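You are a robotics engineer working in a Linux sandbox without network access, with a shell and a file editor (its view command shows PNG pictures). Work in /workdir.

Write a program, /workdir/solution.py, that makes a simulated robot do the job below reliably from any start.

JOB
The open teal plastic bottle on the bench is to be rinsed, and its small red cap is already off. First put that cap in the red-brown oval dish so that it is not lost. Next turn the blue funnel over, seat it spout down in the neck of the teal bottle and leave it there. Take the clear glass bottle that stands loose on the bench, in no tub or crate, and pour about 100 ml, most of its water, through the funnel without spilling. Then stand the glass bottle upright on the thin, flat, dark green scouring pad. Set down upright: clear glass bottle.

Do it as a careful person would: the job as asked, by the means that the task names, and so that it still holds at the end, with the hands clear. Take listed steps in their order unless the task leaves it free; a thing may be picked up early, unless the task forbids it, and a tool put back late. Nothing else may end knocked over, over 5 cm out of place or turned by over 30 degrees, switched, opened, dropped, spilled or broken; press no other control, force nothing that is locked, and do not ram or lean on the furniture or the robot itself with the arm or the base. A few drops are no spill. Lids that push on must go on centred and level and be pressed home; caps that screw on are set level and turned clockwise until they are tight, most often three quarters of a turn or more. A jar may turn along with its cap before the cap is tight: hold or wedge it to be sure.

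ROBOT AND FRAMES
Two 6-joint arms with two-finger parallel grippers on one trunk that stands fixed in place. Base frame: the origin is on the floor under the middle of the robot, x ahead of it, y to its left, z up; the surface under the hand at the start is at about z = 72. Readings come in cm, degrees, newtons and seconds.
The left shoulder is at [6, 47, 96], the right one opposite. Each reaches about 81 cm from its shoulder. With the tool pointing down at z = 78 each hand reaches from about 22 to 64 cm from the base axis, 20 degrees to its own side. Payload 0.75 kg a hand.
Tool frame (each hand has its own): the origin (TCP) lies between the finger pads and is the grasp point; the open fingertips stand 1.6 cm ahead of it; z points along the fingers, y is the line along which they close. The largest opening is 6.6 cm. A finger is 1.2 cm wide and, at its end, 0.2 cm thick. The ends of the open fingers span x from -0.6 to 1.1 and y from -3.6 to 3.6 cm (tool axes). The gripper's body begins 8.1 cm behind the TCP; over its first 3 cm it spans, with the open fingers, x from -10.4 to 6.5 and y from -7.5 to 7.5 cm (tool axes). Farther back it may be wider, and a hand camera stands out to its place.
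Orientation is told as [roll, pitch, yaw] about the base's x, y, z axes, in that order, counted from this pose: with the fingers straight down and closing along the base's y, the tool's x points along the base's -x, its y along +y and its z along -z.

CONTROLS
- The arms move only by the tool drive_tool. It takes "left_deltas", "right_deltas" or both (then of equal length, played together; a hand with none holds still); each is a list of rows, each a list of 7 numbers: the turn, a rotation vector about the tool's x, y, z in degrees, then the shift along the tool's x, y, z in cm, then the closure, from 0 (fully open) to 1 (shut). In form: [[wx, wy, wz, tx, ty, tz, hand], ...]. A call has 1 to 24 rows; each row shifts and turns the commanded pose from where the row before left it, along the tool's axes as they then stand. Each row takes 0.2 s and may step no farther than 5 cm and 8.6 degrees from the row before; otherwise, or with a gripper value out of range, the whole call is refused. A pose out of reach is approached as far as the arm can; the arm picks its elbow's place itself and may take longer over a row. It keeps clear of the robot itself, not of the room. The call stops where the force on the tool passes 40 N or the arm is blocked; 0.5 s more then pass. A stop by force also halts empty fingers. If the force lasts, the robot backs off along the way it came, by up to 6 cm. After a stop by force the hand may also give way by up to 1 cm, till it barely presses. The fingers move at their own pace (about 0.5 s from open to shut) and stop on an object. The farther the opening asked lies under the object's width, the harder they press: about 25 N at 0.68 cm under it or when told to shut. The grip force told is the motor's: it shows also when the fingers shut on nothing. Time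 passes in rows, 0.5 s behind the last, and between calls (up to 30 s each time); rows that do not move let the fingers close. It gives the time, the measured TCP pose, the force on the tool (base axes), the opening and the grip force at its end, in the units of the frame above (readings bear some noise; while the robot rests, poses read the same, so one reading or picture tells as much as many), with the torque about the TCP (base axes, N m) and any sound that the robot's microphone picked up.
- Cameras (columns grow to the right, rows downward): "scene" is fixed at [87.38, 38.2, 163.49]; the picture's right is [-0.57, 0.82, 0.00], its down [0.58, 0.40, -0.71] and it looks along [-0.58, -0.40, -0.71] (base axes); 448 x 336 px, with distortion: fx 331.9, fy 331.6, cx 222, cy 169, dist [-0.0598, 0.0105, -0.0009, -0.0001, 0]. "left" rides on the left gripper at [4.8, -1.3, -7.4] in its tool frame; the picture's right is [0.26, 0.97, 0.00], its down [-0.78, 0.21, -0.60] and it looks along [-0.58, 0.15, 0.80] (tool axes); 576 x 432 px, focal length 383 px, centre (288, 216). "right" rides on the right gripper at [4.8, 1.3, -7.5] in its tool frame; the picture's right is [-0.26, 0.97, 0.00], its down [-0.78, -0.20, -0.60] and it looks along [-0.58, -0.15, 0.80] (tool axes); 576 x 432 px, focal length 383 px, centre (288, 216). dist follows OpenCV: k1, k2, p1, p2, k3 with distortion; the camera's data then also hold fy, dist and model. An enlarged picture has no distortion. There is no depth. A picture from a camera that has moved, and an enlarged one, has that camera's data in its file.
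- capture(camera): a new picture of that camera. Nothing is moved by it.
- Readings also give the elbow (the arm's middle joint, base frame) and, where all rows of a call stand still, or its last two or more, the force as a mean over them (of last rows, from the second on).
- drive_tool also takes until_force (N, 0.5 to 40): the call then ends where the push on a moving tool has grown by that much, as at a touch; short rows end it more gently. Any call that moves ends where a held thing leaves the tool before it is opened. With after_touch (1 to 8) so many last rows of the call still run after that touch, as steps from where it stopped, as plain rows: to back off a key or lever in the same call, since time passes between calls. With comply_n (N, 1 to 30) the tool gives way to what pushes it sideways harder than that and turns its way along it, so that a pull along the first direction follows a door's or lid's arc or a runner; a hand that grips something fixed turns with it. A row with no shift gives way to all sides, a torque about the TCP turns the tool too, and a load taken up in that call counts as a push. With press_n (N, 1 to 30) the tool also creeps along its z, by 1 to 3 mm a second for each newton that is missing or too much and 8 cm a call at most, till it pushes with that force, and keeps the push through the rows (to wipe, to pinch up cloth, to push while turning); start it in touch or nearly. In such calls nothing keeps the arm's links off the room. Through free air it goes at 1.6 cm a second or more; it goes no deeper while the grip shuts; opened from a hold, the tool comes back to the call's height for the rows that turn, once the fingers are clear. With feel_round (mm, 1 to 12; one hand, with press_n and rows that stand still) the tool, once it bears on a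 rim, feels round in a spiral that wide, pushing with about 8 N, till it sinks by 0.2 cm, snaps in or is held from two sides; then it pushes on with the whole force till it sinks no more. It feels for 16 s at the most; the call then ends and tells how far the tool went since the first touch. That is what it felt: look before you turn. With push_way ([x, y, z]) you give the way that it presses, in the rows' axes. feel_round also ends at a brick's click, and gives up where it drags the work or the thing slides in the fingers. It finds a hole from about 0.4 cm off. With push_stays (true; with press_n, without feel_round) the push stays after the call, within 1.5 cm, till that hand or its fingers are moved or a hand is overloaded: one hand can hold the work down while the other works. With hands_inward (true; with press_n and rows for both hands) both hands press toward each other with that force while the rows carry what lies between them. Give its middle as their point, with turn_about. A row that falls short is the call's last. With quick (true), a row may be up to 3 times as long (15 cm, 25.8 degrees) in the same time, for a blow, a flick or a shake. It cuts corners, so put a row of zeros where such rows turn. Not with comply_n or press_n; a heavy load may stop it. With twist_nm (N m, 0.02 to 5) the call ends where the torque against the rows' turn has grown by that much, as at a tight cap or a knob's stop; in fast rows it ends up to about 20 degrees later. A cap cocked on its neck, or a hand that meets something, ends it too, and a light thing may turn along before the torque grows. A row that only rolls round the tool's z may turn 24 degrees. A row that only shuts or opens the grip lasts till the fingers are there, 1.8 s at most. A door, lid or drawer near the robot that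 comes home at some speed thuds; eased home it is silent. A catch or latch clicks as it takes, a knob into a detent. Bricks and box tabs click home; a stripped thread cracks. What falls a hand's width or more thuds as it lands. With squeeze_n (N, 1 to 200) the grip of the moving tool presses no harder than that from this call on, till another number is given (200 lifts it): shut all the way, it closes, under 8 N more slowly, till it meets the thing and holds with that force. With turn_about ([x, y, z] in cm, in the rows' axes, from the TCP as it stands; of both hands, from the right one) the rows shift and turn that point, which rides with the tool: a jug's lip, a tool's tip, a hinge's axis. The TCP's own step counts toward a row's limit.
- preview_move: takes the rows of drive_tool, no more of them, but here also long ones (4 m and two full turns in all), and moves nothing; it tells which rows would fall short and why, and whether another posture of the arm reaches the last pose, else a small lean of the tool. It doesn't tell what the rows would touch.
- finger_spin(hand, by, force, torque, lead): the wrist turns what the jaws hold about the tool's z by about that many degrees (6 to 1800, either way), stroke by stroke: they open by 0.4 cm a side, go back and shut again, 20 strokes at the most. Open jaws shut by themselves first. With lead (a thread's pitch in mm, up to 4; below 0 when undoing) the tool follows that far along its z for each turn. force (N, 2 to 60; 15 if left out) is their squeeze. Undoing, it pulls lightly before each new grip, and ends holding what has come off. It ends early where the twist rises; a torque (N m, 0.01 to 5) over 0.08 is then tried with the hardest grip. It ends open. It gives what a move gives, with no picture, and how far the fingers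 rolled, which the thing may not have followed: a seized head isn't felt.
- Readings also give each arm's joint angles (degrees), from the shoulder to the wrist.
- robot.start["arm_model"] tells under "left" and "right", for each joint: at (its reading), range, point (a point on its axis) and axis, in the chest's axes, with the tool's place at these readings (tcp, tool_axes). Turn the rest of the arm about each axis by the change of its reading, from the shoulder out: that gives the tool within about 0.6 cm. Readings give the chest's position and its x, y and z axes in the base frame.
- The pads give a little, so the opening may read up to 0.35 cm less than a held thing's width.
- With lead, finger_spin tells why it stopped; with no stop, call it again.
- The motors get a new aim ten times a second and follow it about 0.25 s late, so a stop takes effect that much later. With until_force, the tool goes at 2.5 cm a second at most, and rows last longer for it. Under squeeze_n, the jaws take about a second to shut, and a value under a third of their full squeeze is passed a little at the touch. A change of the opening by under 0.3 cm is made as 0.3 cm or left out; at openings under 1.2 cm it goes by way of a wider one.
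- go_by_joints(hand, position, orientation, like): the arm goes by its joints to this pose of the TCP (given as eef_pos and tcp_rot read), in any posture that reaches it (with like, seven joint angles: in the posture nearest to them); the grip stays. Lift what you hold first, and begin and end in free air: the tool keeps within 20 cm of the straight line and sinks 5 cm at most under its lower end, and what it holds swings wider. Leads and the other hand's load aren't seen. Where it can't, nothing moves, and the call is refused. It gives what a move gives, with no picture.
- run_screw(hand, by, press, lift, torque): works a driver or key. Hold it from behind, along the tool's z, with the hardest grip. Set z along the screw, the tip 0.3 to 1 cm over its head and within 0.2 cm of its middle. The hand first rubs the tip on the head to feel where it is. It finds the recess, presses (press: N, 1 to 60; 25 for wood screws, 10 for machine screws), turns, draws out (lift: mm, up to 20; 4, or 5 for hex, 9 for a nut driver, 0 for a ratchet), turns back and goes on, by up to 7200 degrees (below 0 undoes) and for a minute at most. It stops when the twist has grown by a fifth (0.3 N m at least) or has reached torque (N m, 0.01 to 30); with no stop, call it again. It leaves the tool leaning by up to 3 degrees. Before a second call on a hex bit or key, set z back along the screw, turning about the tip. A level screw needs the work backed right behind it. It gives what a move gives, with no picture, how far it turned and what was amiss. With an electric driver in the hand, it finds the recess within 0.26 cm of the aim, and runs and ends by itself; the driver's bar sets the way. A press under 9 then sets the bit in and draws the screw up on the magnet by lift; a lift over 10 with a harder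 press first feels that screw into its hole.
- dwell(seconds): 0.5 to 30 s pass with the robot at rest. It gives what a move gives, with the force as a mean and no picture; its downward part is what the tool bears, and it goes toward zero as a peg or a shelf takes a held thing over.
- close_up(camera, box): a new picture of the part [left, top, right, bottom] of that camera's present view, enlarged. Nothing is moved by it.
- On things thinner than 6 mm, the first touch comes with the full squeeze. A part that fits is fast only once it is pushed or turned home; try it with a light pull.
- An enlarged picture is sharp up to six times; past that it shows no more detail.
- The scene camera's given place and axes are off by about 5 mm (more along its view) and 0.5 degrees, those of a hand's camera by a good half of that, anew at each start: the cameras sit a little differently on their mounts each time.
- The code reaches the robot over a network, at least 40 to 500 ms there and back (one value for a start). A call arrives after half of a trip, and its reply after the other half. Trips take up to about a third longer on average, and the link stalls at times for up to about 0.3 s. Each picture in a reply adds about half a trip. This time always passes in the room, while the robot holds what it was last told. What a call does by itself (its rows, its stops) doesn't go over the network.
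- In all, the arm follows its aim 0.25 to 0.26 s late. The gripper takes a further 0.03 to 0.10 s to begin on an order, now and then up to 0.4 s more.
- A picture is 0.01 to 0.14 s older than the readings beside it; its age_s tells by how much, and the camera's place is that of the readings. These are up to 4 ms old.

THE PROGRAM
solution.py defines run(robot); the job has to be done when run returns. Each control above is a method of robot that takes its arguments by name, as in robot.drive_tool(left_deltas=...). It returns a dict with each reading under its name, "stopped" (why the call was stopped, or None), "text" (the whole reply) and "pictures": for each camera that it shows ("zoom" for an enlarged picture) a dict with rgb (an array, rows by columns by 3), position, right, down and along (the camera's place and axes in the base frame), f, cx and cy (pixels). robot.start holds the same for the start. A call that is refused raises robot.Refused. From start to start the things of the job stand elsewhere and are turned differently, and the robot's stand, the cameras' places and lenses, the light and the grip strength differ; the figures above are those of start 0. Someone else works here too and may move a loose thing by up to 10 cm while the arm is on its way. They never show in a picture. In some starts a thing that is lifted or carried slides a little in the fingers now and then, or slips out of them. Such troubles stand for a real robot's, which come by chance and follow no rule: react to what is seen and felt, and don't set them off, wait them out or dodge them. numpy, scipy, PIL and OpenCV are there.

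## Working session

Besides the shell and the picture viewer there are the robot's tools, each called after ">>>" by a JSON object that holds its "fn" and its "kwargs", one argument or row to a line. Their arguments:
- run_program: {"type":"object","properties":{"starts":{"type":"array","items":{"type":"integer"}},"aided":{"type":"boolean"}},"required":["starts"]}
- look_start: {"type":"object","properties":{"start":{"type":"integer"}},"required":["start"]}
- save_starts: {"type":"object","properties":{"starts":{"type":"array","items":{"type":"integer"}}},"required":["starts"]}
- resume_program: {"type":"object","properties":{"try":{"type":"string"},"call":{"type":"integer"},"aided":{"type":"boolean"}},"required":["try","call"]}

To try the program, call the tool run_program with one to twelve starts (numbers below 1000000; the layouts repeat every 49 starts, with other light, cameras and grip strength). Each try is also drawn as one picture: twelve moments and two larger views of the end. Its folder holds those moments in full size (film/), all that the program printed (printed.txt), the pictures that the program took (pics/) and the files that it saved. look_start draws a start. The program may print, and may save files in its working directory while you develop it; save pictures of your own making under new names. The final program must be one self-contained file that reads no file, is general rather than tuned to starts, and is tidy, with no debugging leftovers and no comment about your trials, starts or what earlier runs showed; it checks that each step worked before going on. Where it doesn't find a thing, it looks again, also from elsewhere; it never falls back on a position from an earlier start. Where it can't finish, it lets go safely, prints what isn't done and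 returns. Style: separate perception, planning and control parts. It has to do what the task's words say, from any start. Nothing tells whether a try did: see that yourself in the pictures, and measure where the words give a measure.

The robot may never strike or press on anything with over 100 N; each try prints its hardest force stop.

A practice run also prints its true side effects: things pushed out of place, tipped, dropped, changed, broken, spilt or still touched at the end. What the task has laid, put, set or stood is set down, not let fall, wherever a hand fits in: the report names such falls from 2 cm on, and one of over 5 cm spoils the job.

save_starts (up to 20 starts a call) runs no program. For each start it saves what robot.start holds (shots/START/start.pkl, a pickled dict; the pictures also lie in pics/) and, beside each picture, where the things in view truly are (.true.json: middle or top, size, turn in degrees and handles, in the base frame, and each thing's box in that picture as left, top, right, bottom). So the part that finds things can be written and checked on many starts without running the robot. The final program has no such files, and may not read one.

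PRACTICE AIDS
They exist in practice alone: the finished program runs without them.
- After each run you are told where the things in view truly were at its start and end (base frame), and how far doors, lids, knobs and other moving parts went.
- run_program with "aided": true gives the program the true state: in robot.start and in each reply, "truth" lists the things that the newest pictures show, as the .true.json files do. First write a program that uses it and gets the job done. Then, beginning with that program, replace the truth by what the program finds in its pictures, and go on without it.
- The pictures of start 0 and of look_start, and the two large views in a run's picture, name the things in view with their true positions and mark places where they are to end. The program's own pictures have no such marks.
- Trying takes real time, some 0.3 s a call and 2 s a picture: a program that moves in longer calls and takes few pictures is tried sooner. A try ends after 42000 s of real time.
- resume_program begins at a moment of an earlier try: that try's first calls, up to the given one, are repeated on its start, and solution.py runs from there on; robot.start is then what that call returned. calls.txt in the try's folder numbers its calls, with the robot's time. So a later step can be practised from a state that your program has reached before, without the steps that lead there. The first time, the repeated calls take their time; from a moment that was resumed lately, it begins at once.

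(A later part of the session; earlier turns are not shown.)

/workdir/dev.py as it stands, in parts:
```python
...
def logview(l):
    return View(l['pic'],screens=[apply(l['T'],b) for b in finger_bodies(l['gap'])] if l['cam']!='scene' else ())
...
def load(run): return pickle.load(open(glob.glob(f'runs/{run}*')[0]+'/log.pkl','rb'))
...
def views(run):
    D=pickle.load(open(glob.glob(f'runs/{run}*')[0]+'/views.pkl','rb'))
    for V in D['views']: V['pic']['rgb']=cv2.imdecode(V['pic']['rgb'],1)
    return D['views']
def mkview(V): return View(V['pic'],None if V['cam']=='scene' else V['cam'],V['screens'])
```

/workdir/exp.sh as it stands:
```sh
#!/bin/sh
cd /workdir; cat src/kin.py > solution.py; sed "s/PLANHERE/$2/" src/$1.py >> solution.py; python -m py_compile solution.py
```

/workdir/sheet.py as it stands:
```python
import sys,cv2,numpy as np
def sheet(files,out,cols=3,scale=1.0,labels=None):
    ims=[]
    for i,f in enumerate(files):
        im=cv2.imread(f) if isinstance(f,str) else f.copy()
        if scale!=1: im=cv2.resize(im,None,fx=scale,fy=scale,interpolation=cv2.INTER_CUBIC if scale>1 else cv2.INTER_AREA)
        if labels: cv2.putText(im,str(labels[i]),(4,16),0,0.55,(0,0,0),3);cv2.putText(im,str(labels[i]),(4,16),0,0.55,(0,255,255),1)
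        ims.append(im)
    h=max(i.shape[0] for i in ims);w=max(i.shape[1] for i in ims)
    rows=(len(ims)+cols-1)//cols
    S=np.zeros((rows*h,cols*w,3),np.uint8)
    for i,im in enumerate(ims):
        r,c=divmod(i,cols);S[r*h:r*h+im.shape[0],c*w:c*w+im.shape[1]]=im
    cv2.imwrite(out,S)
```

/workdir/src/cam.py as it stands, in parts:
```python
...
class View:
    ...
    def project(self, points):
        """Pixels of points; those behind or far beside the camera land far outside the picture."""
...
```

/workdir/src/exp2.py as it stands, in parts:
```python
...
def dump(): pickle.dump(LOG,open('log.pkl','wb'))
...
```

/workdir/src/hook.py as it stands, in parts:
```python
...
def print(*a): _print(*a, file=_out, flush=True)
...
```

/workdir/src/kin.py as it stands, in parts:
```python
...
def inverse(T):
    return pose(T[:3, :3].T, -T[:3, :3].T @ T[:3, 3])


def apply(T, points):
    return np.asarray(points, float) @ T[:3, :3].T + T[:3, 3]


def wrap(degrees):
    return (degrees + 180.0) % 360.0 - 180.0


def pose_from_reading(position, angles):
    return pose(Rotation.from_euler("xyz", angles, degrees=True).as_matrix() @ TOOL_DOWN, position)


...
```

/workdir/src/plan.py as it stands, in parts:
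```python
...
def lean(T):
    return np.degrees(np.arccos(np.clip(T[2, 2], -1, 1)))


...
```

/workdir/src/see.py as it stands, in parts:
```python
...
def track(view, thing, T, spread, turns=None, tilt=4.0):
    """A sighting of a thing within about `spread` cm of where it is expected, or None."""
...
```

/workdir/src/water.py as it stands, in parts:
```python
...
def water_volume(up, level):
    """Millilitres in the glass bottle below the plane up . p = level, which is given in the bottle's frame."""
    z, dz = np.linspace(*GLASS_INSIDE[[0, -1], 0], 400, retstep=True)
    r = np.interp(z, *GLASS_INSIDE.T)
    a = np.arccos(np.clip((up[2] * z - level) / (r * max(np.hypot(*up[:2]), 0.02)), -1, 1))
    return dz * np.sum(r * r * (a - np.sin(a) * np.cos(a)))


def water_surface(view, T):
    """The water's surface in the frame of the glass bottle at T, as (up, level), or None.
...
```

```bash
cd /workdir
cat > t_water.py <<'E'
from dev import *
V=views('018')[49]; H=V['hold']
s=track(mkview(V),GLASS,V['T']@H,1.0); H=inverse(V['T'])@s.T; print(apply(H,[0,0,8.5]),H[:3,2])
for run in sys.argv[1:]:
    L=load(run); print(run); t0=L[0]['time']
    for l in L:
        v=logview(l); s=fit(v,GLASS,l['T']@H,(0.1,0.3,1.0),0.1); T=l['T']@H; h=inverse(l['T'])@s.T
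        w=water_surface(v,T)
        if w is None: print('  ',l['tag'],'none'); continue
        up,lev=w; y=-(lev-8.8*up[2])/up[1]; p=np.array([-np.sqrt(6.25-min(y*y,6.2)),y,8.8]); p[1]=(lev-8.8*up[2]-p[0]*up[0])/up[1]
        u=T[2,:3]
        print(f"   t {l['time']-t0:5.1f} {l['tag']:5.0f} read {lean(T):5.1f} line {np.degrees(np.arccos(up[2])):5.1f} y {p[1]:5.2f} V {water_volume(*w):5.1f} Vread {water_volume(u,u@p):5.1f} head {u@p-u@[0,0.8,22.8]:5.2f}  ux {u[0]:.3f}",apply(h,[0,0,8.5]),f'{s.support:.2f}')
E
python t_water.py 019 020 021 022 023
```

```text
[ 0.68 -0.17 -0.55] [-0.94 -0.01 -0.34]
019
   t   0.0    78 read  79.5 line  78.5 y  0.04 V 142.8 Vread 142.0 head -1.77  ux -0.016 [ 0.69 -0.17 -0.57] 0.96
   t   1.3    80 read  80.6 line  79.6 y  0.02 V 143.2 Vread 142.5 head -1.47  ux -0.018 [ 0.69 -0.18 -0.55] 0.97
   t   2.7    82 read  82.4 line  80.4 y -0.12 V 151.3 Vread 151.1 head -0.91  ux -0.012 [ 0.65 -0.18 -0.54] 0.89
   t   3.9    84 read  84.4 line  83.5 y -0.11 V 149.3 Vread 149.7 head -0.43  ux -0.007 [ 0.67 -0.15 -0.56] 0.97
   t   5.2    86 read  86.6 line  84.7 y -0.15 V 152.4 Vread 154.3 head  0.13  ux -0.004 [ 0.69 -0.15 -0.55] 0.99
   t   6.5    88 read  88.2 line  87.2 y -0.13 V 152.4 Vread 154.0 head  0.48  ux -0.000 [ 0.7  -0.16 -0.55] 0.92
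   t   7.8    90 read  89.9 line  89.9 y -0.06 V 149.2 Vread 149.2 head  0.82  ux 0.007 [ 0.68 -0.14 -0.56] 0.91
   t  10.7    80 read  81.6 line  77.7 y -0.07 V 149.7 Vread 147.6 head -1.14  ux -0.013 [ 0.68 -0.14 -0.56] 0.93
   t  13.6    70 read  72.3 line  71.3 y  0.38 V 137.1 Vread 135.4 head -3.79  ux -0.029 [ 0.66 -0.16 -0.55] 0.91
   t  17.3    45 read  46.9 line  45.9 y  1.54 V 129.7 Vread 128.7 head -10.05  ux -0.026 [ 0.69 -0.15 -0.53] 0.53
020
   t   0.0    78 read  79.5 line  78.5 y  0.04 V 142.8 Vread 142.0 head -1.77  ux -0.016 [ 0.69 -0.17 -0.56] 0.97
   t   1.5    84 read  84.3 line  82.3 y -0.15 V 152.3 Vread 153.0 head -0.42  ux -0.008 [ 0.68 -0.17 -0.54] 0.97
   t   2.8    88 read  88.1 line  89.1 y -0.13 V 154.5 Vread 152.8 head  0.45  ux 0.006 [ 0.65 -0.18 -0.54] 0.91
   t   4.1    90 read  90.1 line  89.2 y -0.02 V 145.4 Vread 147.1 head  0.84  ux 0.002 [ 0.66 -0.14 -0.55] 0.99
   t   5.3    92 read  92.4 line  92.4 y  0.16 V 133.9 Vread 133.9 head  1.19  ux 0.012 [ 0.69 -0.15 -0.55] 0.96
   t   6.7    92 read  92.3 line  92.3 y  0.35 V 117.9 Vread 117.9 head  1.00  ux 0.011 [ 0.69 -0.16 -0.56] 0.95
   t   7.9    92 read  92.4 line  92.4 y  0.45 V 109.1 Vread 109.1 head  0.91  ux 0.010 [ 0.67 -0.17 -0.56] 0.95
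   t   9.2    92 read  92.4 line  92.4 y  0.57 V  98.9 Vread  98.9 head  0.79  ux 0.010 [ 0.67 -0.16 -0.57] 0.95
   t  10.5    92 read  92.5 line  93.5 y  0.66 V  94.2 Vread  92.4 head  0.73  ux 0.008 [ 0.68 -0.13 -0.58] 0.95
   t  11.8    92 read  92.5 line  93.5 y  0.69 V  91.7 Vread  89.9 head  0.70  ux 0.008 [ 0.7  -0.14 -0.56] 0.96
   t  13.1    92 read  92.5 line  92.5 y  0.69 V  89.8 Vread  89.8 head  0.70  ux 0.008 [ 0.69 -0.14 -0.56] 0.89
   t  14.3    92 read  92.5 line  93.5 y  0.66 V  94.2 Vread  92.4 head  0.73  ux 0.008 [ 0.7  -0.18 -0.56] 0.93
   t  15.6    92 read  92.6 line  92.6 y  0.74 V  86.2 Vread  86.2 head  0.68  ux 0.007 [ 0.69 -0.18 -0.55] 0.91
   t  16.9    92 read  92.6 line  91.6 y  0.77 V  82.1 Vread  83.7 head  0.64  ux 0.007 [ 0.69 -0.18 -0.55] 0.95
   t  18.2    92 read  92.6 line  92.6 y  0.80 V  81.4 Vread  81.4 head  0.62  ux 0.007 [ 0.68 -0.18 -0.56] 0.96
   t  19.5    92 read  92.5 line  92.5 y  0.78 V  83.3 Vread  83.3 head  0.63  ux 0.006 [ 0.68 -0.18 -0.56] 0.88
   t  22.2    85 read  86.8 line  86.8 y  0.91 V  73.4 Vread  73.4 head -0.86  ux -0.009 [ 0.69 -0.14 -0.56] 0.97
   t  24.8    80 read  82.0 line  86.0 y  1.98 V  20.0 Vread  28.8 head -3.08  ux -0.019 [ 0.72 -0.16 -0.56] 0.93
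   t  27.7    70 read  71.9 line  69.9 y  1.60 V  79.4 Vread  73.7 head -5.07  ux -0.020 [ 0.68 -0.15 -0.54] 0.89
021
   t   0.0    78 read  79.5 line  78.5 y  0.04 V 142.8 Vread 142.0 head -1.77  ux -0.016 [ 0.69 -0.17 -0.56] 0.97
   t   1.5    84 read  84.3 line  82.3 y -0.15 V 152.3 Vread 153.0 head -0.42  ux -0.008 [ 0.68 -0.17 -0.54] 0.97
   t   2.8    88 read  88.1 line  89.1 y -0.13 V 154.5 Vread 152.8 head  0.45  ux 0.006 [ 0.65 -0.18 -0.54] 0.92
   t   4.0    90 read  90.2 line  88.2 y  0.01 V 141.6 Vread 144.9 head  0.83  ux 0.004 [ 0.66 -0.15 -0.55] 0.99
   t   5.3    92 read  92.0 line  91.0 y  0.10 V 136.3 Vread 138.0 head  1.15  ux 0.013 [ 0.7  -0.16 -0.56] 0.96
   t   6.6    92 read  92.0 line  91.0 y  0.28 V 120.8 Vread 122.5 head  0.97  ux 0.013 [ 0.7  -0.16 -0.55] 0.93
   t   7.9    94 read  94.3 line  94.3 y  0.62 V  98.7 Vread  98.7 head  1.20  ux 0.008 [ 0.68 -0.14 -0.55] 0.93
   t   9.2    94 read  94.3 line  95.3 y  0.81 V  85.8 Vread  83.9 head  1.02  ux 0.008 [ 0.68 -0.13 -0.54] 0.95
   t  10.4    94 read  94.3 line  94.3 y  0.96 V  71.9 Vread  71.9 head  0.87  ux 0.008 [ 0.69 -0.13 -0.54] 0.95
   t  11.7    94 read  94.3 line  93.3 y  1.08 V  60.6 Vread  62.5 head  0.75  ux 0.008 [ 0.68 -0.14 -0.55] 0.96
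   t  13.0    94 read  94.4 line  95.4 y  1.16 V  59.1 Vread  56.9 head  0.70  ux 0.007 [ 0.69 -0.15 -0.54] 0.89
   t  14.3    94 read  94.4 line  94.4 y  1.19 V  54.7 Vread  54.7 head  0.67  ux 0.007 [ 0.7  -0.16 -0.54] 0.93
   t  15.6    94 read  94.4 line  94.4 y  1.19 V  54.7 Vread  54.7 head  0.67  ux 0.007 [ 0.69 -0.16 -0.54] 0.89
   t  16.9    94 read  94.4 line  94.4 y  1.22 V  52.5 Vread  52.5 head  0.64  ux 0.007 [ 0.7  -0.15 -0.54] 0.95
   t  19.5    88 read  89.6 line  88.6 y  1.22 V  50.3 Vread  49.5 head -0.52  ux 0.000 [ 0.7  -0.17 -0.55] 0.99
   t  22.0    85 read  86.5 line  87.5 y  1.35 V  45.3 Vread  47.0 head -1.39  ux -0.010 [ 0.72 -0.15 -0.56] 0.93
   t  24.7    80 read  82.0 line  82.0 y  2.24 V  19.2 Vread  19.2 head -3.37  ux -0.013 [ 0.68 -0.15 -0.55] 0.97
022
   t   0.0    78 read  79.5 line  78.5 y  0.04 V 142.8 Vread 142.0 head -1.77  ux -0.016 [ 0.69 -0.17 -0.56] 0.97
   t   1.5    84 read  84.3 line  82.3 y -0.15 V 152.3 Vread 153.0 head -0.42  ux -0.008 [ 0.68 -0.17 -0.54] 0.97
   t   2.8    88 read  88.1 line  89.1 y -0.13 V 154.5 Vread 152.8 head  0.45  ux 0.006 [ 0.65 -0.18 -0.54] 0.92
   t   4.0    90 read  90.2 line  88.2 y  0.01 V 141.6 Vread 144.9 head  0.83  ux 0.004 [ 0.66 -0.15 -0.55] 0.99
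   t   5.3    92 read  92.0 line  92.0 y  0.13 V 135.5 Vread 135.5 head  1.12  ux 0.013 [ 0.7  -0.16 -0.56] 0.96
   t   6.6    92 read  92.0 line  92.0 y  0.26 V 124.0 Vread 124.0 head  1.00  ux 0.013 [ 0.7  -0.16 -0.55] 0.95
   t   7.9    94 read  94.3 line  95.2 y  0.59 V 102.5 Vread 100.8 head  1.22  ux 0.012 [ 0.68 -0.13 -0.55] 0.93
   t   9.2    94 read  94.3 line  95.2 y  0.80 V  85.5 Vread  83.5 head  1.01  ux 0.012 [ 0.69 -0.13 -0.55] 0.93
   t  10.4    96 read  95.8 line  95.8 y  1.08 V  64.8 Vread  64.8 head  1.10  ux 0.013 [ 0.7  -0.13 -0.58] 0.95
   t  11.7    96 read  95.8 line  94.8 y  1.20 V  53.6 Vread  55.9 head  0.98  ux 0.013 [ 0.69 -0.14 -0.58] 0.96
   t  13.1    96 read  95.9 line  94.9 y  1.19 V  54.9 Vread  57.2 head  1.02  ux 0.013 [ 0.7  -0.17 -0.54] 0.86
   t  14.3    96 read  95.9 line  94.9 y  1.16 V  57.1 Vread  59.4 head  1.05  ux 0.013 [ 0.7  -0.17 -0.54] 0.92
   t  15.6    96 read  96.0 line  95.0 y  1.17 V  56.2 Vread  58.4 head  1.06  ux 0.012 [ 0.68 -0.18 -0.54] 0.89
   t  16.9    96 read  96.0 line  95.0 y  1.17 V  56.2 Vread  58.4 head  1.06  ux 0.012 [ 0.69 -0.17 -0.56] 0.96
   t  19.6    90 read  91.3 line  89.4 y  2.05 V  10.1 Vread   7.4 head -0.93  ux 0.004 [ 0.68 -0.14 -0.53] 0.99
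   t  22.1    88 read  89.5 line  82.6 y  2.12 V  21.1 Vread   7.9 head -1.45  ux 0.001 [ 0.67 -0.15 -0.56] 0.91
   t  24.5    85 read  86.6 line  81.7 y  2.19 V  21.4 Vread  11.0 head -2.20  ux -0.009 [ 0.67 -0.15 -0.55] 0.99
023
   t   0.0    78 read  79.5 line  78.5 y  0.04 V 142.8 Vread 142.0 head -1.77  ux -0.016 [ 0.69 -0.17 -0.56] 0.97
   t   1.7    88 read  88.2 line  86.3 y -0.09 V 147.0 Vread 149.8 head  0.45  ux 0.003 [ 0.69 -0.16 -0.54] 0.97
   t   3.0    92 read  92.1 line  90.1 y  0.11 V 134.2 Vread 137.6 head  1.18  ux 0.010 [ 0.66 -0.17 -0.54] 0.89
   t   4.2    96 read  96.1 line  98.1 y  0.64 V 102.0 Vread  99.7 head  1.62  ux 0.013 [ 0.66 -0.15 -0.56] 0.96
   t   5.5   100 read  99.6 line  96.6 y  1.18 V  58.2 Vread  65.4 head  1.90  ux 0.021 [ 0.67 -0.15 -0.55] 0.96
   t   6.8   100 read  99.6 line  96.7 y  1.18 V  59.0 Vread  66.2 head  1.92  ux 0.018 [ 0.68 -0.13 -0.56] 0.97
   t   8.1   100 read  99.7 line  95.8 y  1.19 V  55.8 Vread  65.5 head  1.93  ux 0.018 [ 0.66 -0.13 -0.55] 0.93
   t   9.3   100 read  99.7 line  98.7 y  1.23 V  60.7 Vread  63.2 head  1.90  ux 0.018 [ 0.67 -0.14 -0.55] 0.96
   t  10.6   104 read 103.7 line 103.7 y  1.53 V  58.4 Vread  58.4 head  2.56  ux 0.020 [ 0.65 -0.12 -0.54] 0.97
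   t  11.9   108 read 108.0 line 110.0 y  1.75 V  66.4 Vread  61.6 head  3.39  ux 0.022 [ 0.69 -0.13 -0.56] 1.00
   t  17.2   120 read 120.0 line 123.9 y  2.55 V  73.2 Vread  66.3 head  5.47  ux 0.021 [ 0.66 -0.16 -0.57] 0.99
   t  21.1    90 read  92.5 line  92.5 y  1.06 V  65.7 Vread  65.7 head  0.40  ux -0.023 [ 0.72 -0.14 -0.56] 1.00
```

```bash
cd /workdir && cat > src/e8.py <<'E'
import pickle
PLAN = PLANHERE
def run(robot):
    s = robot.start; LOG = []
    ahead = np.array([-np.sin(np.radians(20)), 0, np.cos(np.radians(20))])
    state = {}
    eye = np.array([87.38, 38.2, 163.49]); ax = np.array([[-0.57, 0.82, 0.00], [0.58, 0.40, -0.71], [-0.58, -0.40, -0.71]])
    def drive(rows):
        state['r'] = robot.drive_tool(right_deltas=[[float(a) for a in r] for r in rows])
    def snap(tag):
        r = state['r']; p = robot.capture(camera='right'); T = pose_from_reading(r['right_eef_pos'], r['right_tcp_rot'])
        LOG.append(dict(tag=tag, cam='right', pic=p['pictures']['right'], T=T, gap=r['right_finger_gap'], time=r['time']))
        c = ax @ (apply(T, 7 * np.array([-0.94, 0, -0.34])) - eye); u, v = 222 + 332 * c[0] / c[2], 169 + 332 * c[1] / c[2]
        LOG[-1]['zoom'] = robot.close_up(camera='scene', box=[int(u - 48), int(v - 36), int(u + 48), int(v + 36)])['pictures']['zoom']
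    drive([[0, 0, 0, *(-1.0 * ahead), 1]] * 13); drive([[0] * 6 + [1]] * 5)
    tilt = 78.0; snap(tilt)
    for goal, wait, look in PLAN:
        n = max(1, int(np.ceil(abs(goal - tilt) / 4)))
        drive([[*(-(goal - tilt) / n * ahead), 0, 0, 0, 1]] * n + [[0] * 6 + [1]] * wait); tilt = goal
        if look: snap(tilt)
    pickle.dump(LOG, open('log.pkl', 'wb'))
E
./exp.sh e8 "[(t,2,1) for t in (88,92,94,96,96,96,100,110,90,80,70)]"
```

```text
(no output)
```

>>> {"fn": "resume_program", "kwargs": {
  "try": "runs/018_start16",
  "call": 152
}}

```text
start 16: the program ran to its end; ended at 240 s after 37 calls; force stops 0; side effects: loose bottle tipped; spilled 79 ml or g; loose bottle is still touched; something was spilt; picture: runs/024_start16/film.png
truly, at the start (base frame, cm): lid middle [37.0, 5.0, 73.4], turned -90.0 degrees; soap dish middle [32.0, 19.5, 73.5], turned 15.0 degrees; funnel middle [55.2, 22.7, 78.2], turned -68.0 degrees; thick bleach bottle middle [51.7, 3.0, 85.1], turned -157.0 degrees; dirty bottle middle [50.5, -32.2, 83.4], turned 0.0 degrees; scouring pad middle [66.1, -13.7, 72.3], its own corners [[62.5, -6.5, 72.3], [60.7, -18.9, 72.3], [69.4, -20.7, 72.5], [71.1, -8.3, 72.3]], 100% lying open
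truly, at the end (base frame, cm): lid middle [32.3, 19.9, 73.8], turned -73.0 degrees; soap dish middle [32.0, 19.5, 73.5], turned 15.0 degrees; funnel middle [51.3, 3.9, 99.0], turned 112.0 degrees; thick bleach bottle middle [51.7, 3.0, 85.1], turned -157.0 degrees; dirty bottle middle [46.0, -11.8, 106.9], turned -35.0 degrees; scouring pad middle [66.1, -13.7, 72.3], its own corners [[62.5, -6.5, 72.3], [60.7, -18.9, 72.3], [69.4, -20.7, 72.5], [71.1, -8.3, 72.3]], 100% lying open
```

```bash
cd /workdir && python t_water.py 024 && python - <<'E'
from dev import *
L=load('024')
sheet([np.ascontiguousarray(l['zoom']['rgb'][...,::-1]) for l in L],'tmp/a.png',4,1,[l['tag'] for l in L])
E
```

```text
[ 0.68 -0.17 -0.55] [-0.94 -0.01 -0.34]
024
   t   0.0    78 read  79.4 line  77.4 y -0.23 V 160.7 Vread 160.0 head -1.53  ux -0.015 [ 0.79 -0.09 -0.58] 0.85
   t   1.8    88 read  88.2 line  85.3 y -0.14 V 150.6 Vread 154.4 head  0.50  ux 0.001 [ 0.78 -0.11 -0.57] 0.83
   t   3.2    92 read  92.1 line  92.1 y  0.12 V 137.3 Vread 137.3 head  1.17  ux 0.009 [ 0.75 -0.07 -0.57] 0.83
   t   4.6    94 read  93.8 line  94.8 y  0.56 V 103.2 Vread 101.4 head  1.13  ux 0.015 [ 0.74 -0.07 -0.57] 0.83
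   t   6.0    96 read  95.7 line  96.7 y  1.02 V  70.7 Vread  68.4 head  1.14  ux 0.015 [ 0.76 -0.07 -0.58] 0.83
   t   7.4    96 read  95.8 line  94.8 y  1.19 V  54.1 Vread  56.4 head  1.00  ux 0.015 [ 0.76 -0.07 -0.57] 0.83
   t   8.7    96 read  95.8 line  94.8 y  1.16 V  56.3 Vread  58.6 head  1.03  ux 0.015 [ 0.76 -0.09 -0.59] 0.85
   t  10.1   100 read  99.7 line  95.8 y  1.31 V  46.8 Vread  57.8 head  1.80  ux 0.022 [ 0.76 -0.09 -0.59] 0.82
   t  11.9   110 read 109.9 line 116.7 y  2.05 V  71.7 Vread  56.3 head  3.56  ux 0.020 [ 0.76 -0.08 -0.58] 0.85
   t  14.1    90 read  92.2 line  92.2 y  1.16 V  57.5 Vread  57.5 head  0.22  ux -0.022 [ 0.76 -0.08 -0.57] 0.86
   t  15.9    80 read  82.4 line  79.4 y  2.20 V  27.0 Vread  19.9 head -3.22  ux -0.020 [ 0.76 -0.08 -0.58] 0.86
   t  17.7    70 read  71.8 line  67.9 y  2.06 V  66.1 Vread  54.0 head -5.53  ux -0.023 [ 0.81 -0.11 -0.59] 0.82
```

View /workdir/tmp/a.png

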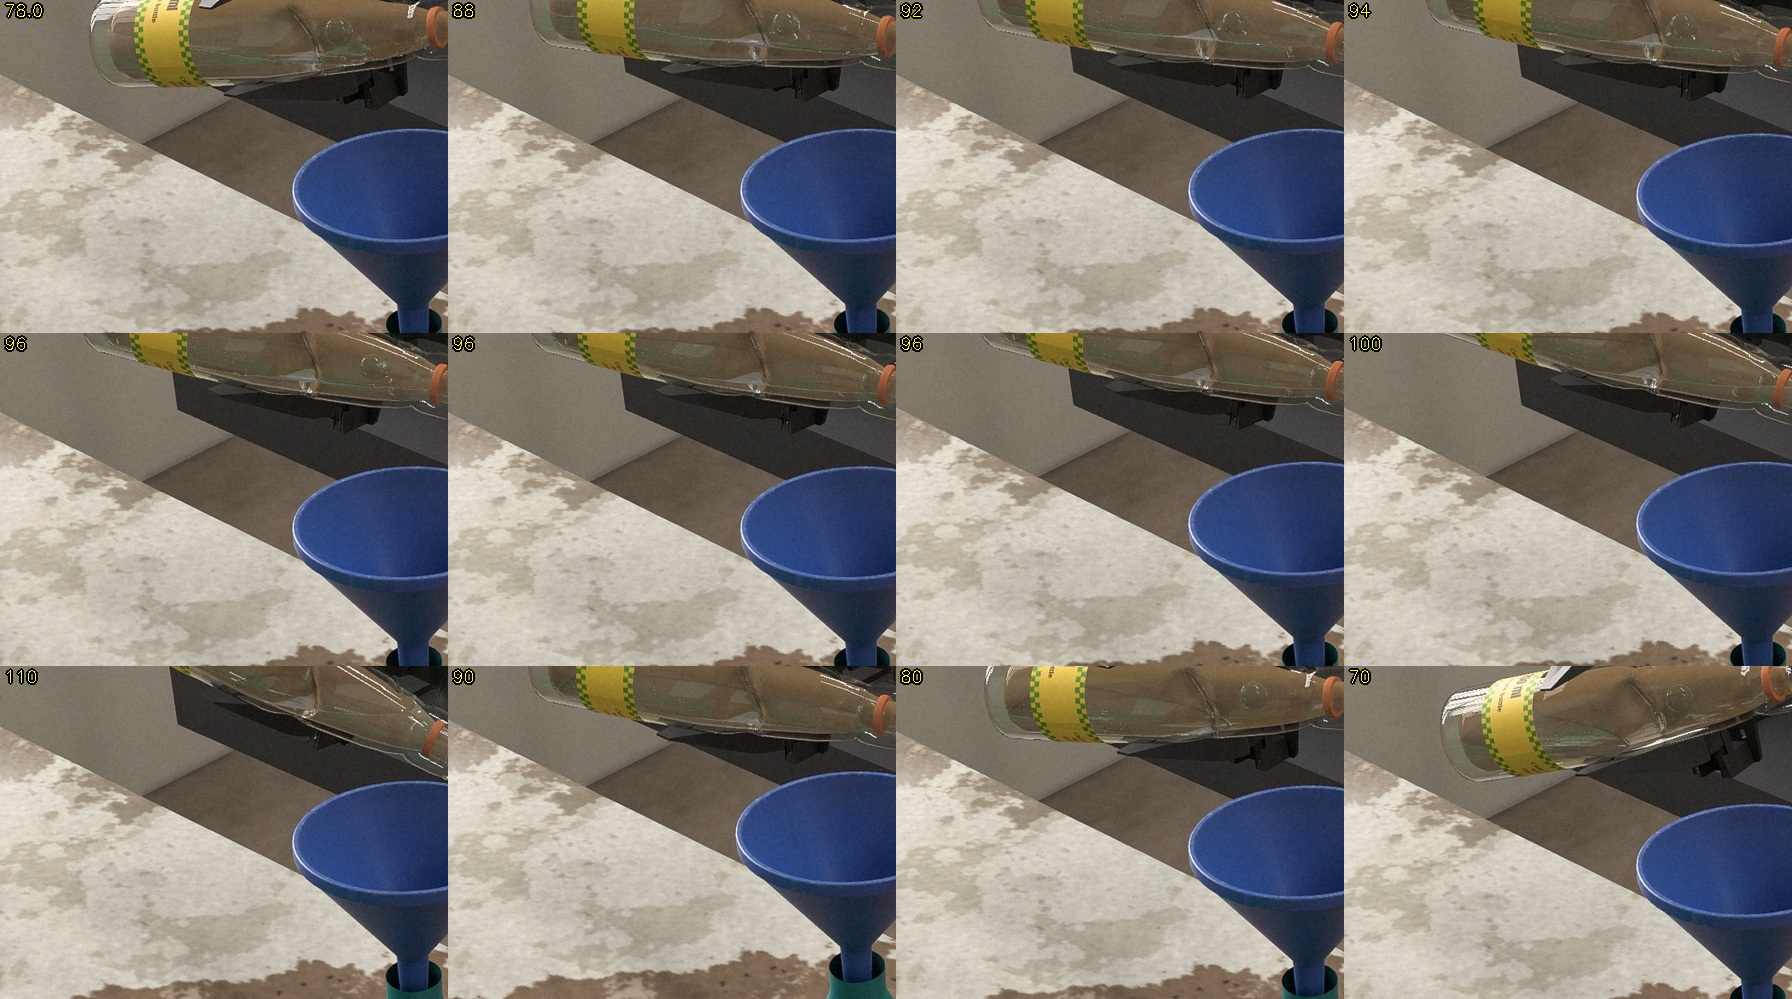

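```bash
cd /workdir
python - <<'E'
from dev import *
import json,glob
for f in sorted(glob.glob('shots/*/pics/*scene*.true.json')):
    d=json.load(open(f)); d=d if isinstance(d,list) else d.get('things',d)
    print(f.split('/')[1],[t['yaw'] for t in d if t['name']=='dirty bottle'],end='; ')
ims=[];lab=[]
for run,idx in (('020',(16,17)),('021',(13,14,15,16)),('022',(13,14,15,16)),('024',(9,10))):
    L=load(run)
    for i in idx: ims.append(np.ascontiguousarray(L[i]['pic']['rgb'][20:400,200:480,::-1])); lab.append(f"{run} {L[i]['tag']}")
sheet(ims,'tmp/a.png',6,1.1,lab)
E
```

```text
0 [172.0]; 11 [93.0]; 16 [0.0]; 23 [108.0]; 26 [27.0]; 29 [173.0]; 31 [16.0]; 32 [146.0]; 45 [129.0]; 48 [-27.0]; 5 [22.0]; 
```

View /workdir/tmp/a.png

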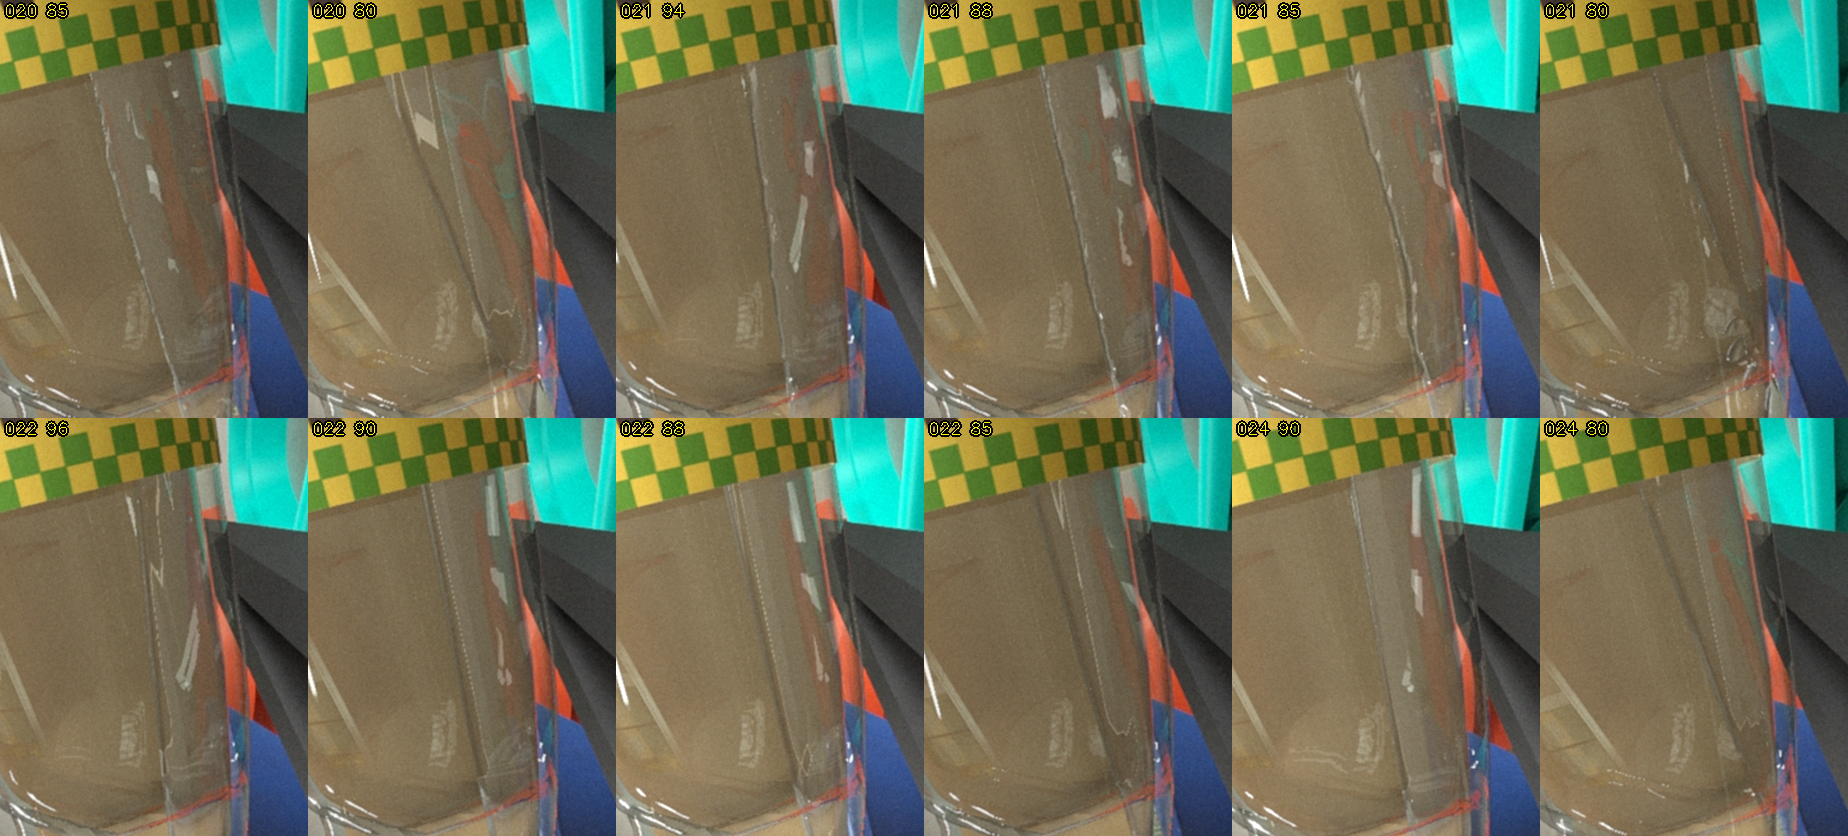

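```bash
cd /workdir && cat > src/e9.py <<'E'
import pickle
PLAN = PLANHERE
def run(robot):
    s = robot.start; LOG = []
    ahead = np.array([-np.sin(np.radians(20)), 0, np.cos(np.radians(20))]); axis = np.array([-np.cos(np.radians(20)), 0, -np.sin(np.radians(20))])
    state = {}
    def drive(rows):
        state['r'] = robot.drive_tool(right_deltas=[[float(a) for a in r] for r in rows])
    def snap(tag):
        r = state['r']; p = robot.capture(camera='right'); T = pose_from_reading(r['right_eef_pos'], r['right_tcp_rot'])
        LOG.append(dict(tag=tag, cam='right', pic=p['pictures']['right'], T=T, gap=r['right_finger_gap'], time=r['time']))
    def rot(ax, a):
        n = max(1, int(np.ceil(abs(a) / 5))); return [[*(a / n * ax), 0, 0, 0, 1]] * n
    still = [[0] * 6 + [1]]
    drive([[0, 0, 0, *(-1.0 * ahead), 1]] * 13); drive(still * 5)
    drive(rot(-ahead, 7))
    for peak, hold in PLAN:
        drive(rot(-ahead, peak - 85) + still * hold + rot(-ahead, 76 - peak))
        drive(still * 4 + rot(-ahead, 9) + still * 3); snap(peak)
        for _ in range(2):
            drive(rot(axis, -12) + still * 3); snap(peak)
        drive(rot(axis, 24))
    pickle.dump(LOG, open('log.pkl', 'wb'))
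E
./exp.sh e9 "[(94,12),(95,12),(98,6),(99,6),(100,6)]"
python - <<'E'
from dev import *
Vs=views('018')
for i in (16,17,18): V=Vs[i]; T=V['seen'][0][2]; h=inverse(V['T'])@T; print(i,apply(h,[0,0,8.7]),h[:3,2])
print('tool axes',Vs[18]['T'][:3,:3])
for i in (19,20): T=Vs[i]['seen'][0][2]; print(Vs[18]['T'][:3,:3].T@T[:3,2])
E
```

```text
16 [ 0.08 -0.    2.1 ] [-0.98 -0.   -0.18]
17 [ 0.53 -0.59  0.43] [-0.99 -0.   -0.16]
18 [ 1.01 -0.14 -0.02] [-0.99  0.02 -0.16]
tool axes [[-0.15  0.08  0.99]
 [-0.01 -1.    0.08]
 [ 0.99  0.01  0.15]]
[-0.94 -0.02 -0.34]
[-0.94 -0.   -0.33]
```

>>> {"fn": "resume_program", "kwargs": {
  "try": "runs/018_start16",
  "call": 152
}}

```text
start 16: the program ran to its end; ended at 281 s after 43 calls; force stops 0; side effects: loose bottle tipped; spilled 126 ml or g; loose bottle is still touched; something was spilt; picture: runs/025_start16/film.png
truly, at the start (base frame, cm): lid middle [37.0, 5.0, 73.4], turned -90.0 degrees; soap dish middle [32.0, 19.5, 73.5], turned 15.0 degrees; funnel middle [55.2, 22.7, 78.2], turned -68.0 degrees; thick bleach bottle middle [51.7, 3.0, 85.1], turned -157.0 degrees; dirty bottle middle [50.5, -32.2, 83.4], turned 0.0 degrees; scouring pad middle [66.1, -13.7, 72.3], its own corners [[62.5, -6.5, 72.3], [60.7, -18.9, 72.3], [69.4, -20.7, 72.5], [71.1, -8.3, 72.3]], 100% lying open
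truly, at the end (base frame, cm): lid middle [32.3, 19.9, 73.8], turned -73.0 degrees; soap dish middle [32.0, 19.5, 73.5], turned 15.0 degrees; funnel middle [51.3, 3.9, 99.0], turned 113.0 degrees; thick bleach bottle middle [51.7, 3.0, 85.1], turned -157.0 degrees; dirty bottle middle [44.9, -12.2, 106.6], turned 21.0 degrees; scouring pad middle [66.1, -13.7, 72.3], its own corners [[62.5, -6.5, 72.3], [60.7, -18.9, 72.3], [69.4, -20.7, 72.5], [71.1, -8.3, 72.3]], 100% lying open
```

```bash
cd /workdir && python t_water.py 025 && python - <<'E'
from dev import *
L=load('025')
sheet([np.ascontiguousarray(l['pic']['rgb'][20:400,160:480,::-1]) for l in L[3:]],'tmp/a.png',6,.95,[l['tag'] for l in L[3:]])
E
```

```text
[ 0.68 -0.17 -0.55] [-0.94 -0.01 -0.34]
025
   t   0.0    94 read  85.3 line  80.4 y  0.95 V  81.3 Vread  71.1 head -1.30  ux -0.001 [ 0.75 -0.08 -0.57] 0.86
   t   1.9    94 read  85.1 line  79.6 y  0.24 V  93.2 Vread  83.6 head -1.18  ux 0.221 [ 0.76 -0.1  -0.56] 0.82
   t   3.8    94 read  85.5 line  85.5 y -0.15 V  79.2 Vread  79.2 head -1.19  ux 0.408 [ 0.68 -0.14 -0.53] 0.22
   t  12.0    95 read  85.4 line  82.4 y  1.57 V  44.3 Vread  37.5 head -1.89  ux -0.002 [ 0.74 -0.08 -0.69] 0.16
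   t  13.9    95 read  85.1 line  85.1 y  0.90 V  49.4 Vread  49.4 head -1.76  ux 0.220 [ 0.74 -0.1  -0.69] 0.15
   t  15.8    95 read  85.5 line  89.7 y  0.37 V  50.4 Vread  55.6 head -1.57  ux 0.408 [ 0.74 -0.09 -0.68] 0.18
   t  23.2    98 read  85.5 line  85.5 y  1.82 V  26.1 Vread  26.1 head -2.13  ux 0.002 [ 0.73 -0.08 -0.68] 0.15
   t  25.1    98 read  85.1 line  86.9 y  1.35 V  27.6 Vread  31.5 head -2.14  ux 0.225 [ 0.74 -0.09 -0.7 ] 0.16
   t  27.0    98 read  85.7 line  88.2 y  1.12 V  25.6 Vread  30.7 head -2.03  ux 0.411 [ 0.74 -0.1  -0.7 ] 0.16
   t  34.4    99 read  85.5 line  84.5 y  2.20 V  13.9 Vread  12.0 head -2.51  ux 0.009 [ 0.68 -0.17 -0.55] 0.00
   t  36.2    99 read  85.3 line  86.2 y  1.56 V  22.1 Vread  24.0 head -2.24  ux 0.227 [ 0.68 -0.17 -0.55] 0.00
   99 none
   t  45.6   100 read  85.4 line  87.4 y  1.37 V  43.1 Vread  47.0 head -1.69  ux 0.000 [ 0.68 -0.17 -0.55] 0.00
   t  47.5   100 read  85.1 line  87.8 y  1.59 V  18.1 Vread  23.6 head -2.32  ux 0.225 [ 0.68 -0.17 -0.55] 0.00
   t  49.4   100 read  85.5 line  91.3 y  2.16 V   3.4 Vread  12.0 head -2.58  ux 0.412 [ 0.68 -0.17 -0.55] 0.00
```

View /workdir/tmp/a.png

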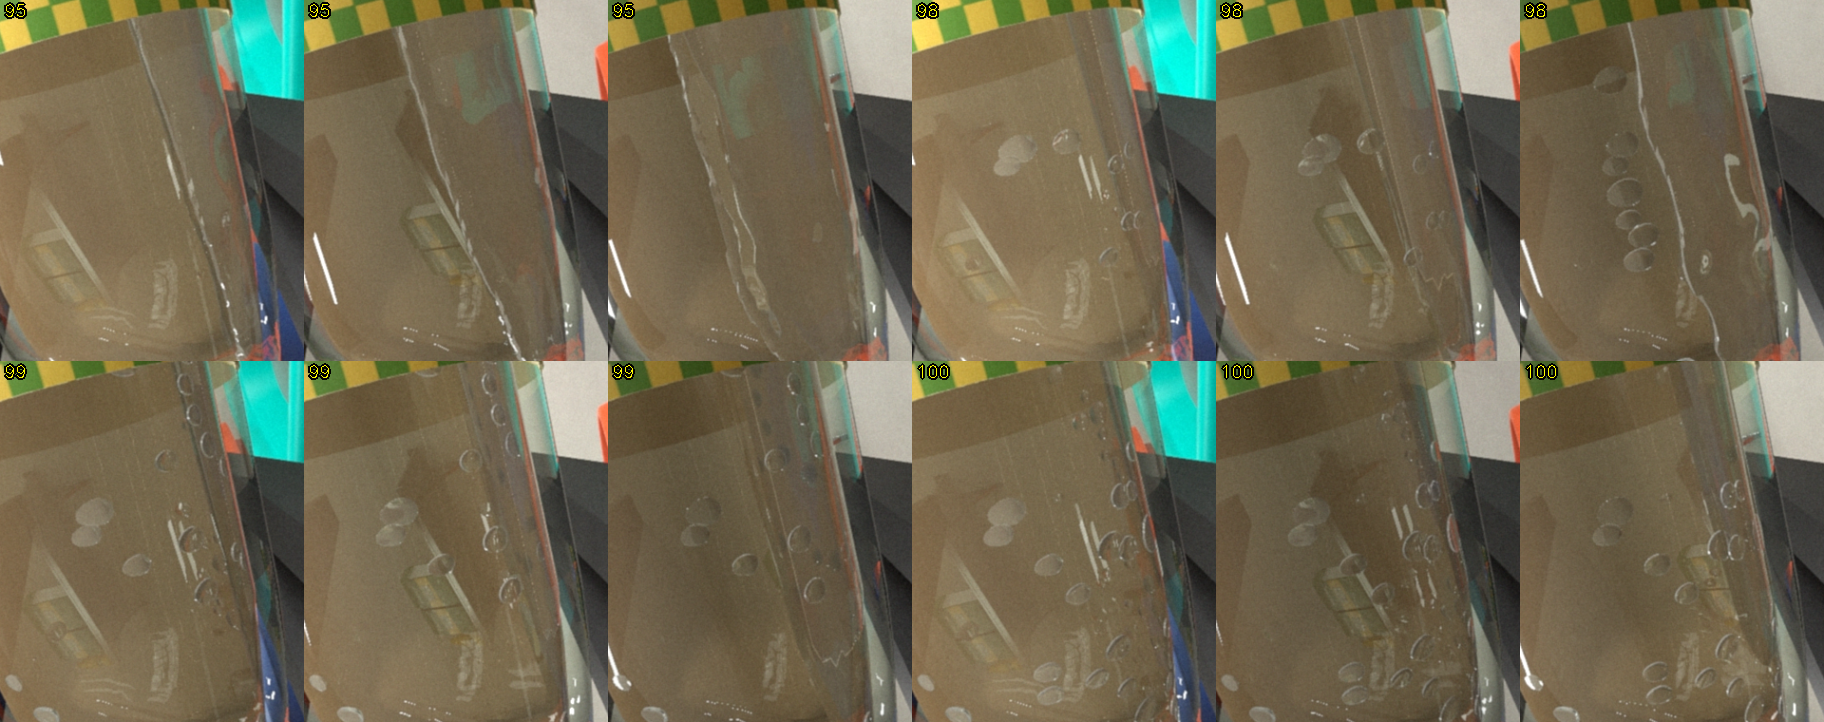

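```bash
cd /workdir
cat > t_ring.py <<'E'
from dev import *
Vs=views('018'); ims=[]
for i in (39,40,43,44,46,47):
    V=Vs[i]; v=mkview(V); T0=[s[4] for s in V['seen'] if s[1]=='glass bottle'][0]
    u=v.project(apply(T0,[0,0,20.85])).astype(int); 
    if not (0<u[0]<v.width and 0<u[1]<v.height): continue
    P=lambda a: cv2.resize(cv2.getRectSubPix(np.ascontiguousarray(a),(80,80),tuple(map(float,u))),None,fx=4,fy=4,interpolation=cv2.INTER_NEAREST)
    h,s,val=v.hsv
    ims+=[P(v.rgb[...,::-1]),cv2.applyColorMap(P(np.clip((wrap(h)+5)*5,0,255).astype(np.uint8)),cv2.COLORMAP_JET),cv2.applyColorMap(P(np.clip(s,0,255).astype(np.uint8)),cv2.COLORMAP_JET)]
    m=(abs(wrap(h)-17)<8)&(s>110); w=np.zeros_like(m); w[max(u[1]-25,0):u[1]+25,u[0]-25:u[0]+25]=1
    print(i,np.percentile(wrap(h)[m&w],[10,50,90]),np.percentile(s[m&w],[10,50,90]),np.percentile(val[m&w],[10,50,90]))
sheet(ims,'tmp/a.png',6,1)
E
python t_ring.py
```

```text
39 [19.83 20.87 23.31] [132.09 152.01 161.72] [132.34 156.41 165.69]
40 [20.63 21.76 24.18] [120.94 143.69 173.43] [117.24 145.24 172.34]
43 [18.82 20.52 23.44] [123.15 148.03 166.32] [122.12 150.16 177.17]
44 [20.64 22.21 24.08] [119.72 138.53 155.4 ] [ 98.89 136.1  184.44]
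46 [18.72 21.21 23.93] [123.79 147.68 161.55] [116.4  145.46 170.47]
47 [21.05 22.53 24.54] [123.44 139.31 155.02] [103.37 132.54 185.01]
```

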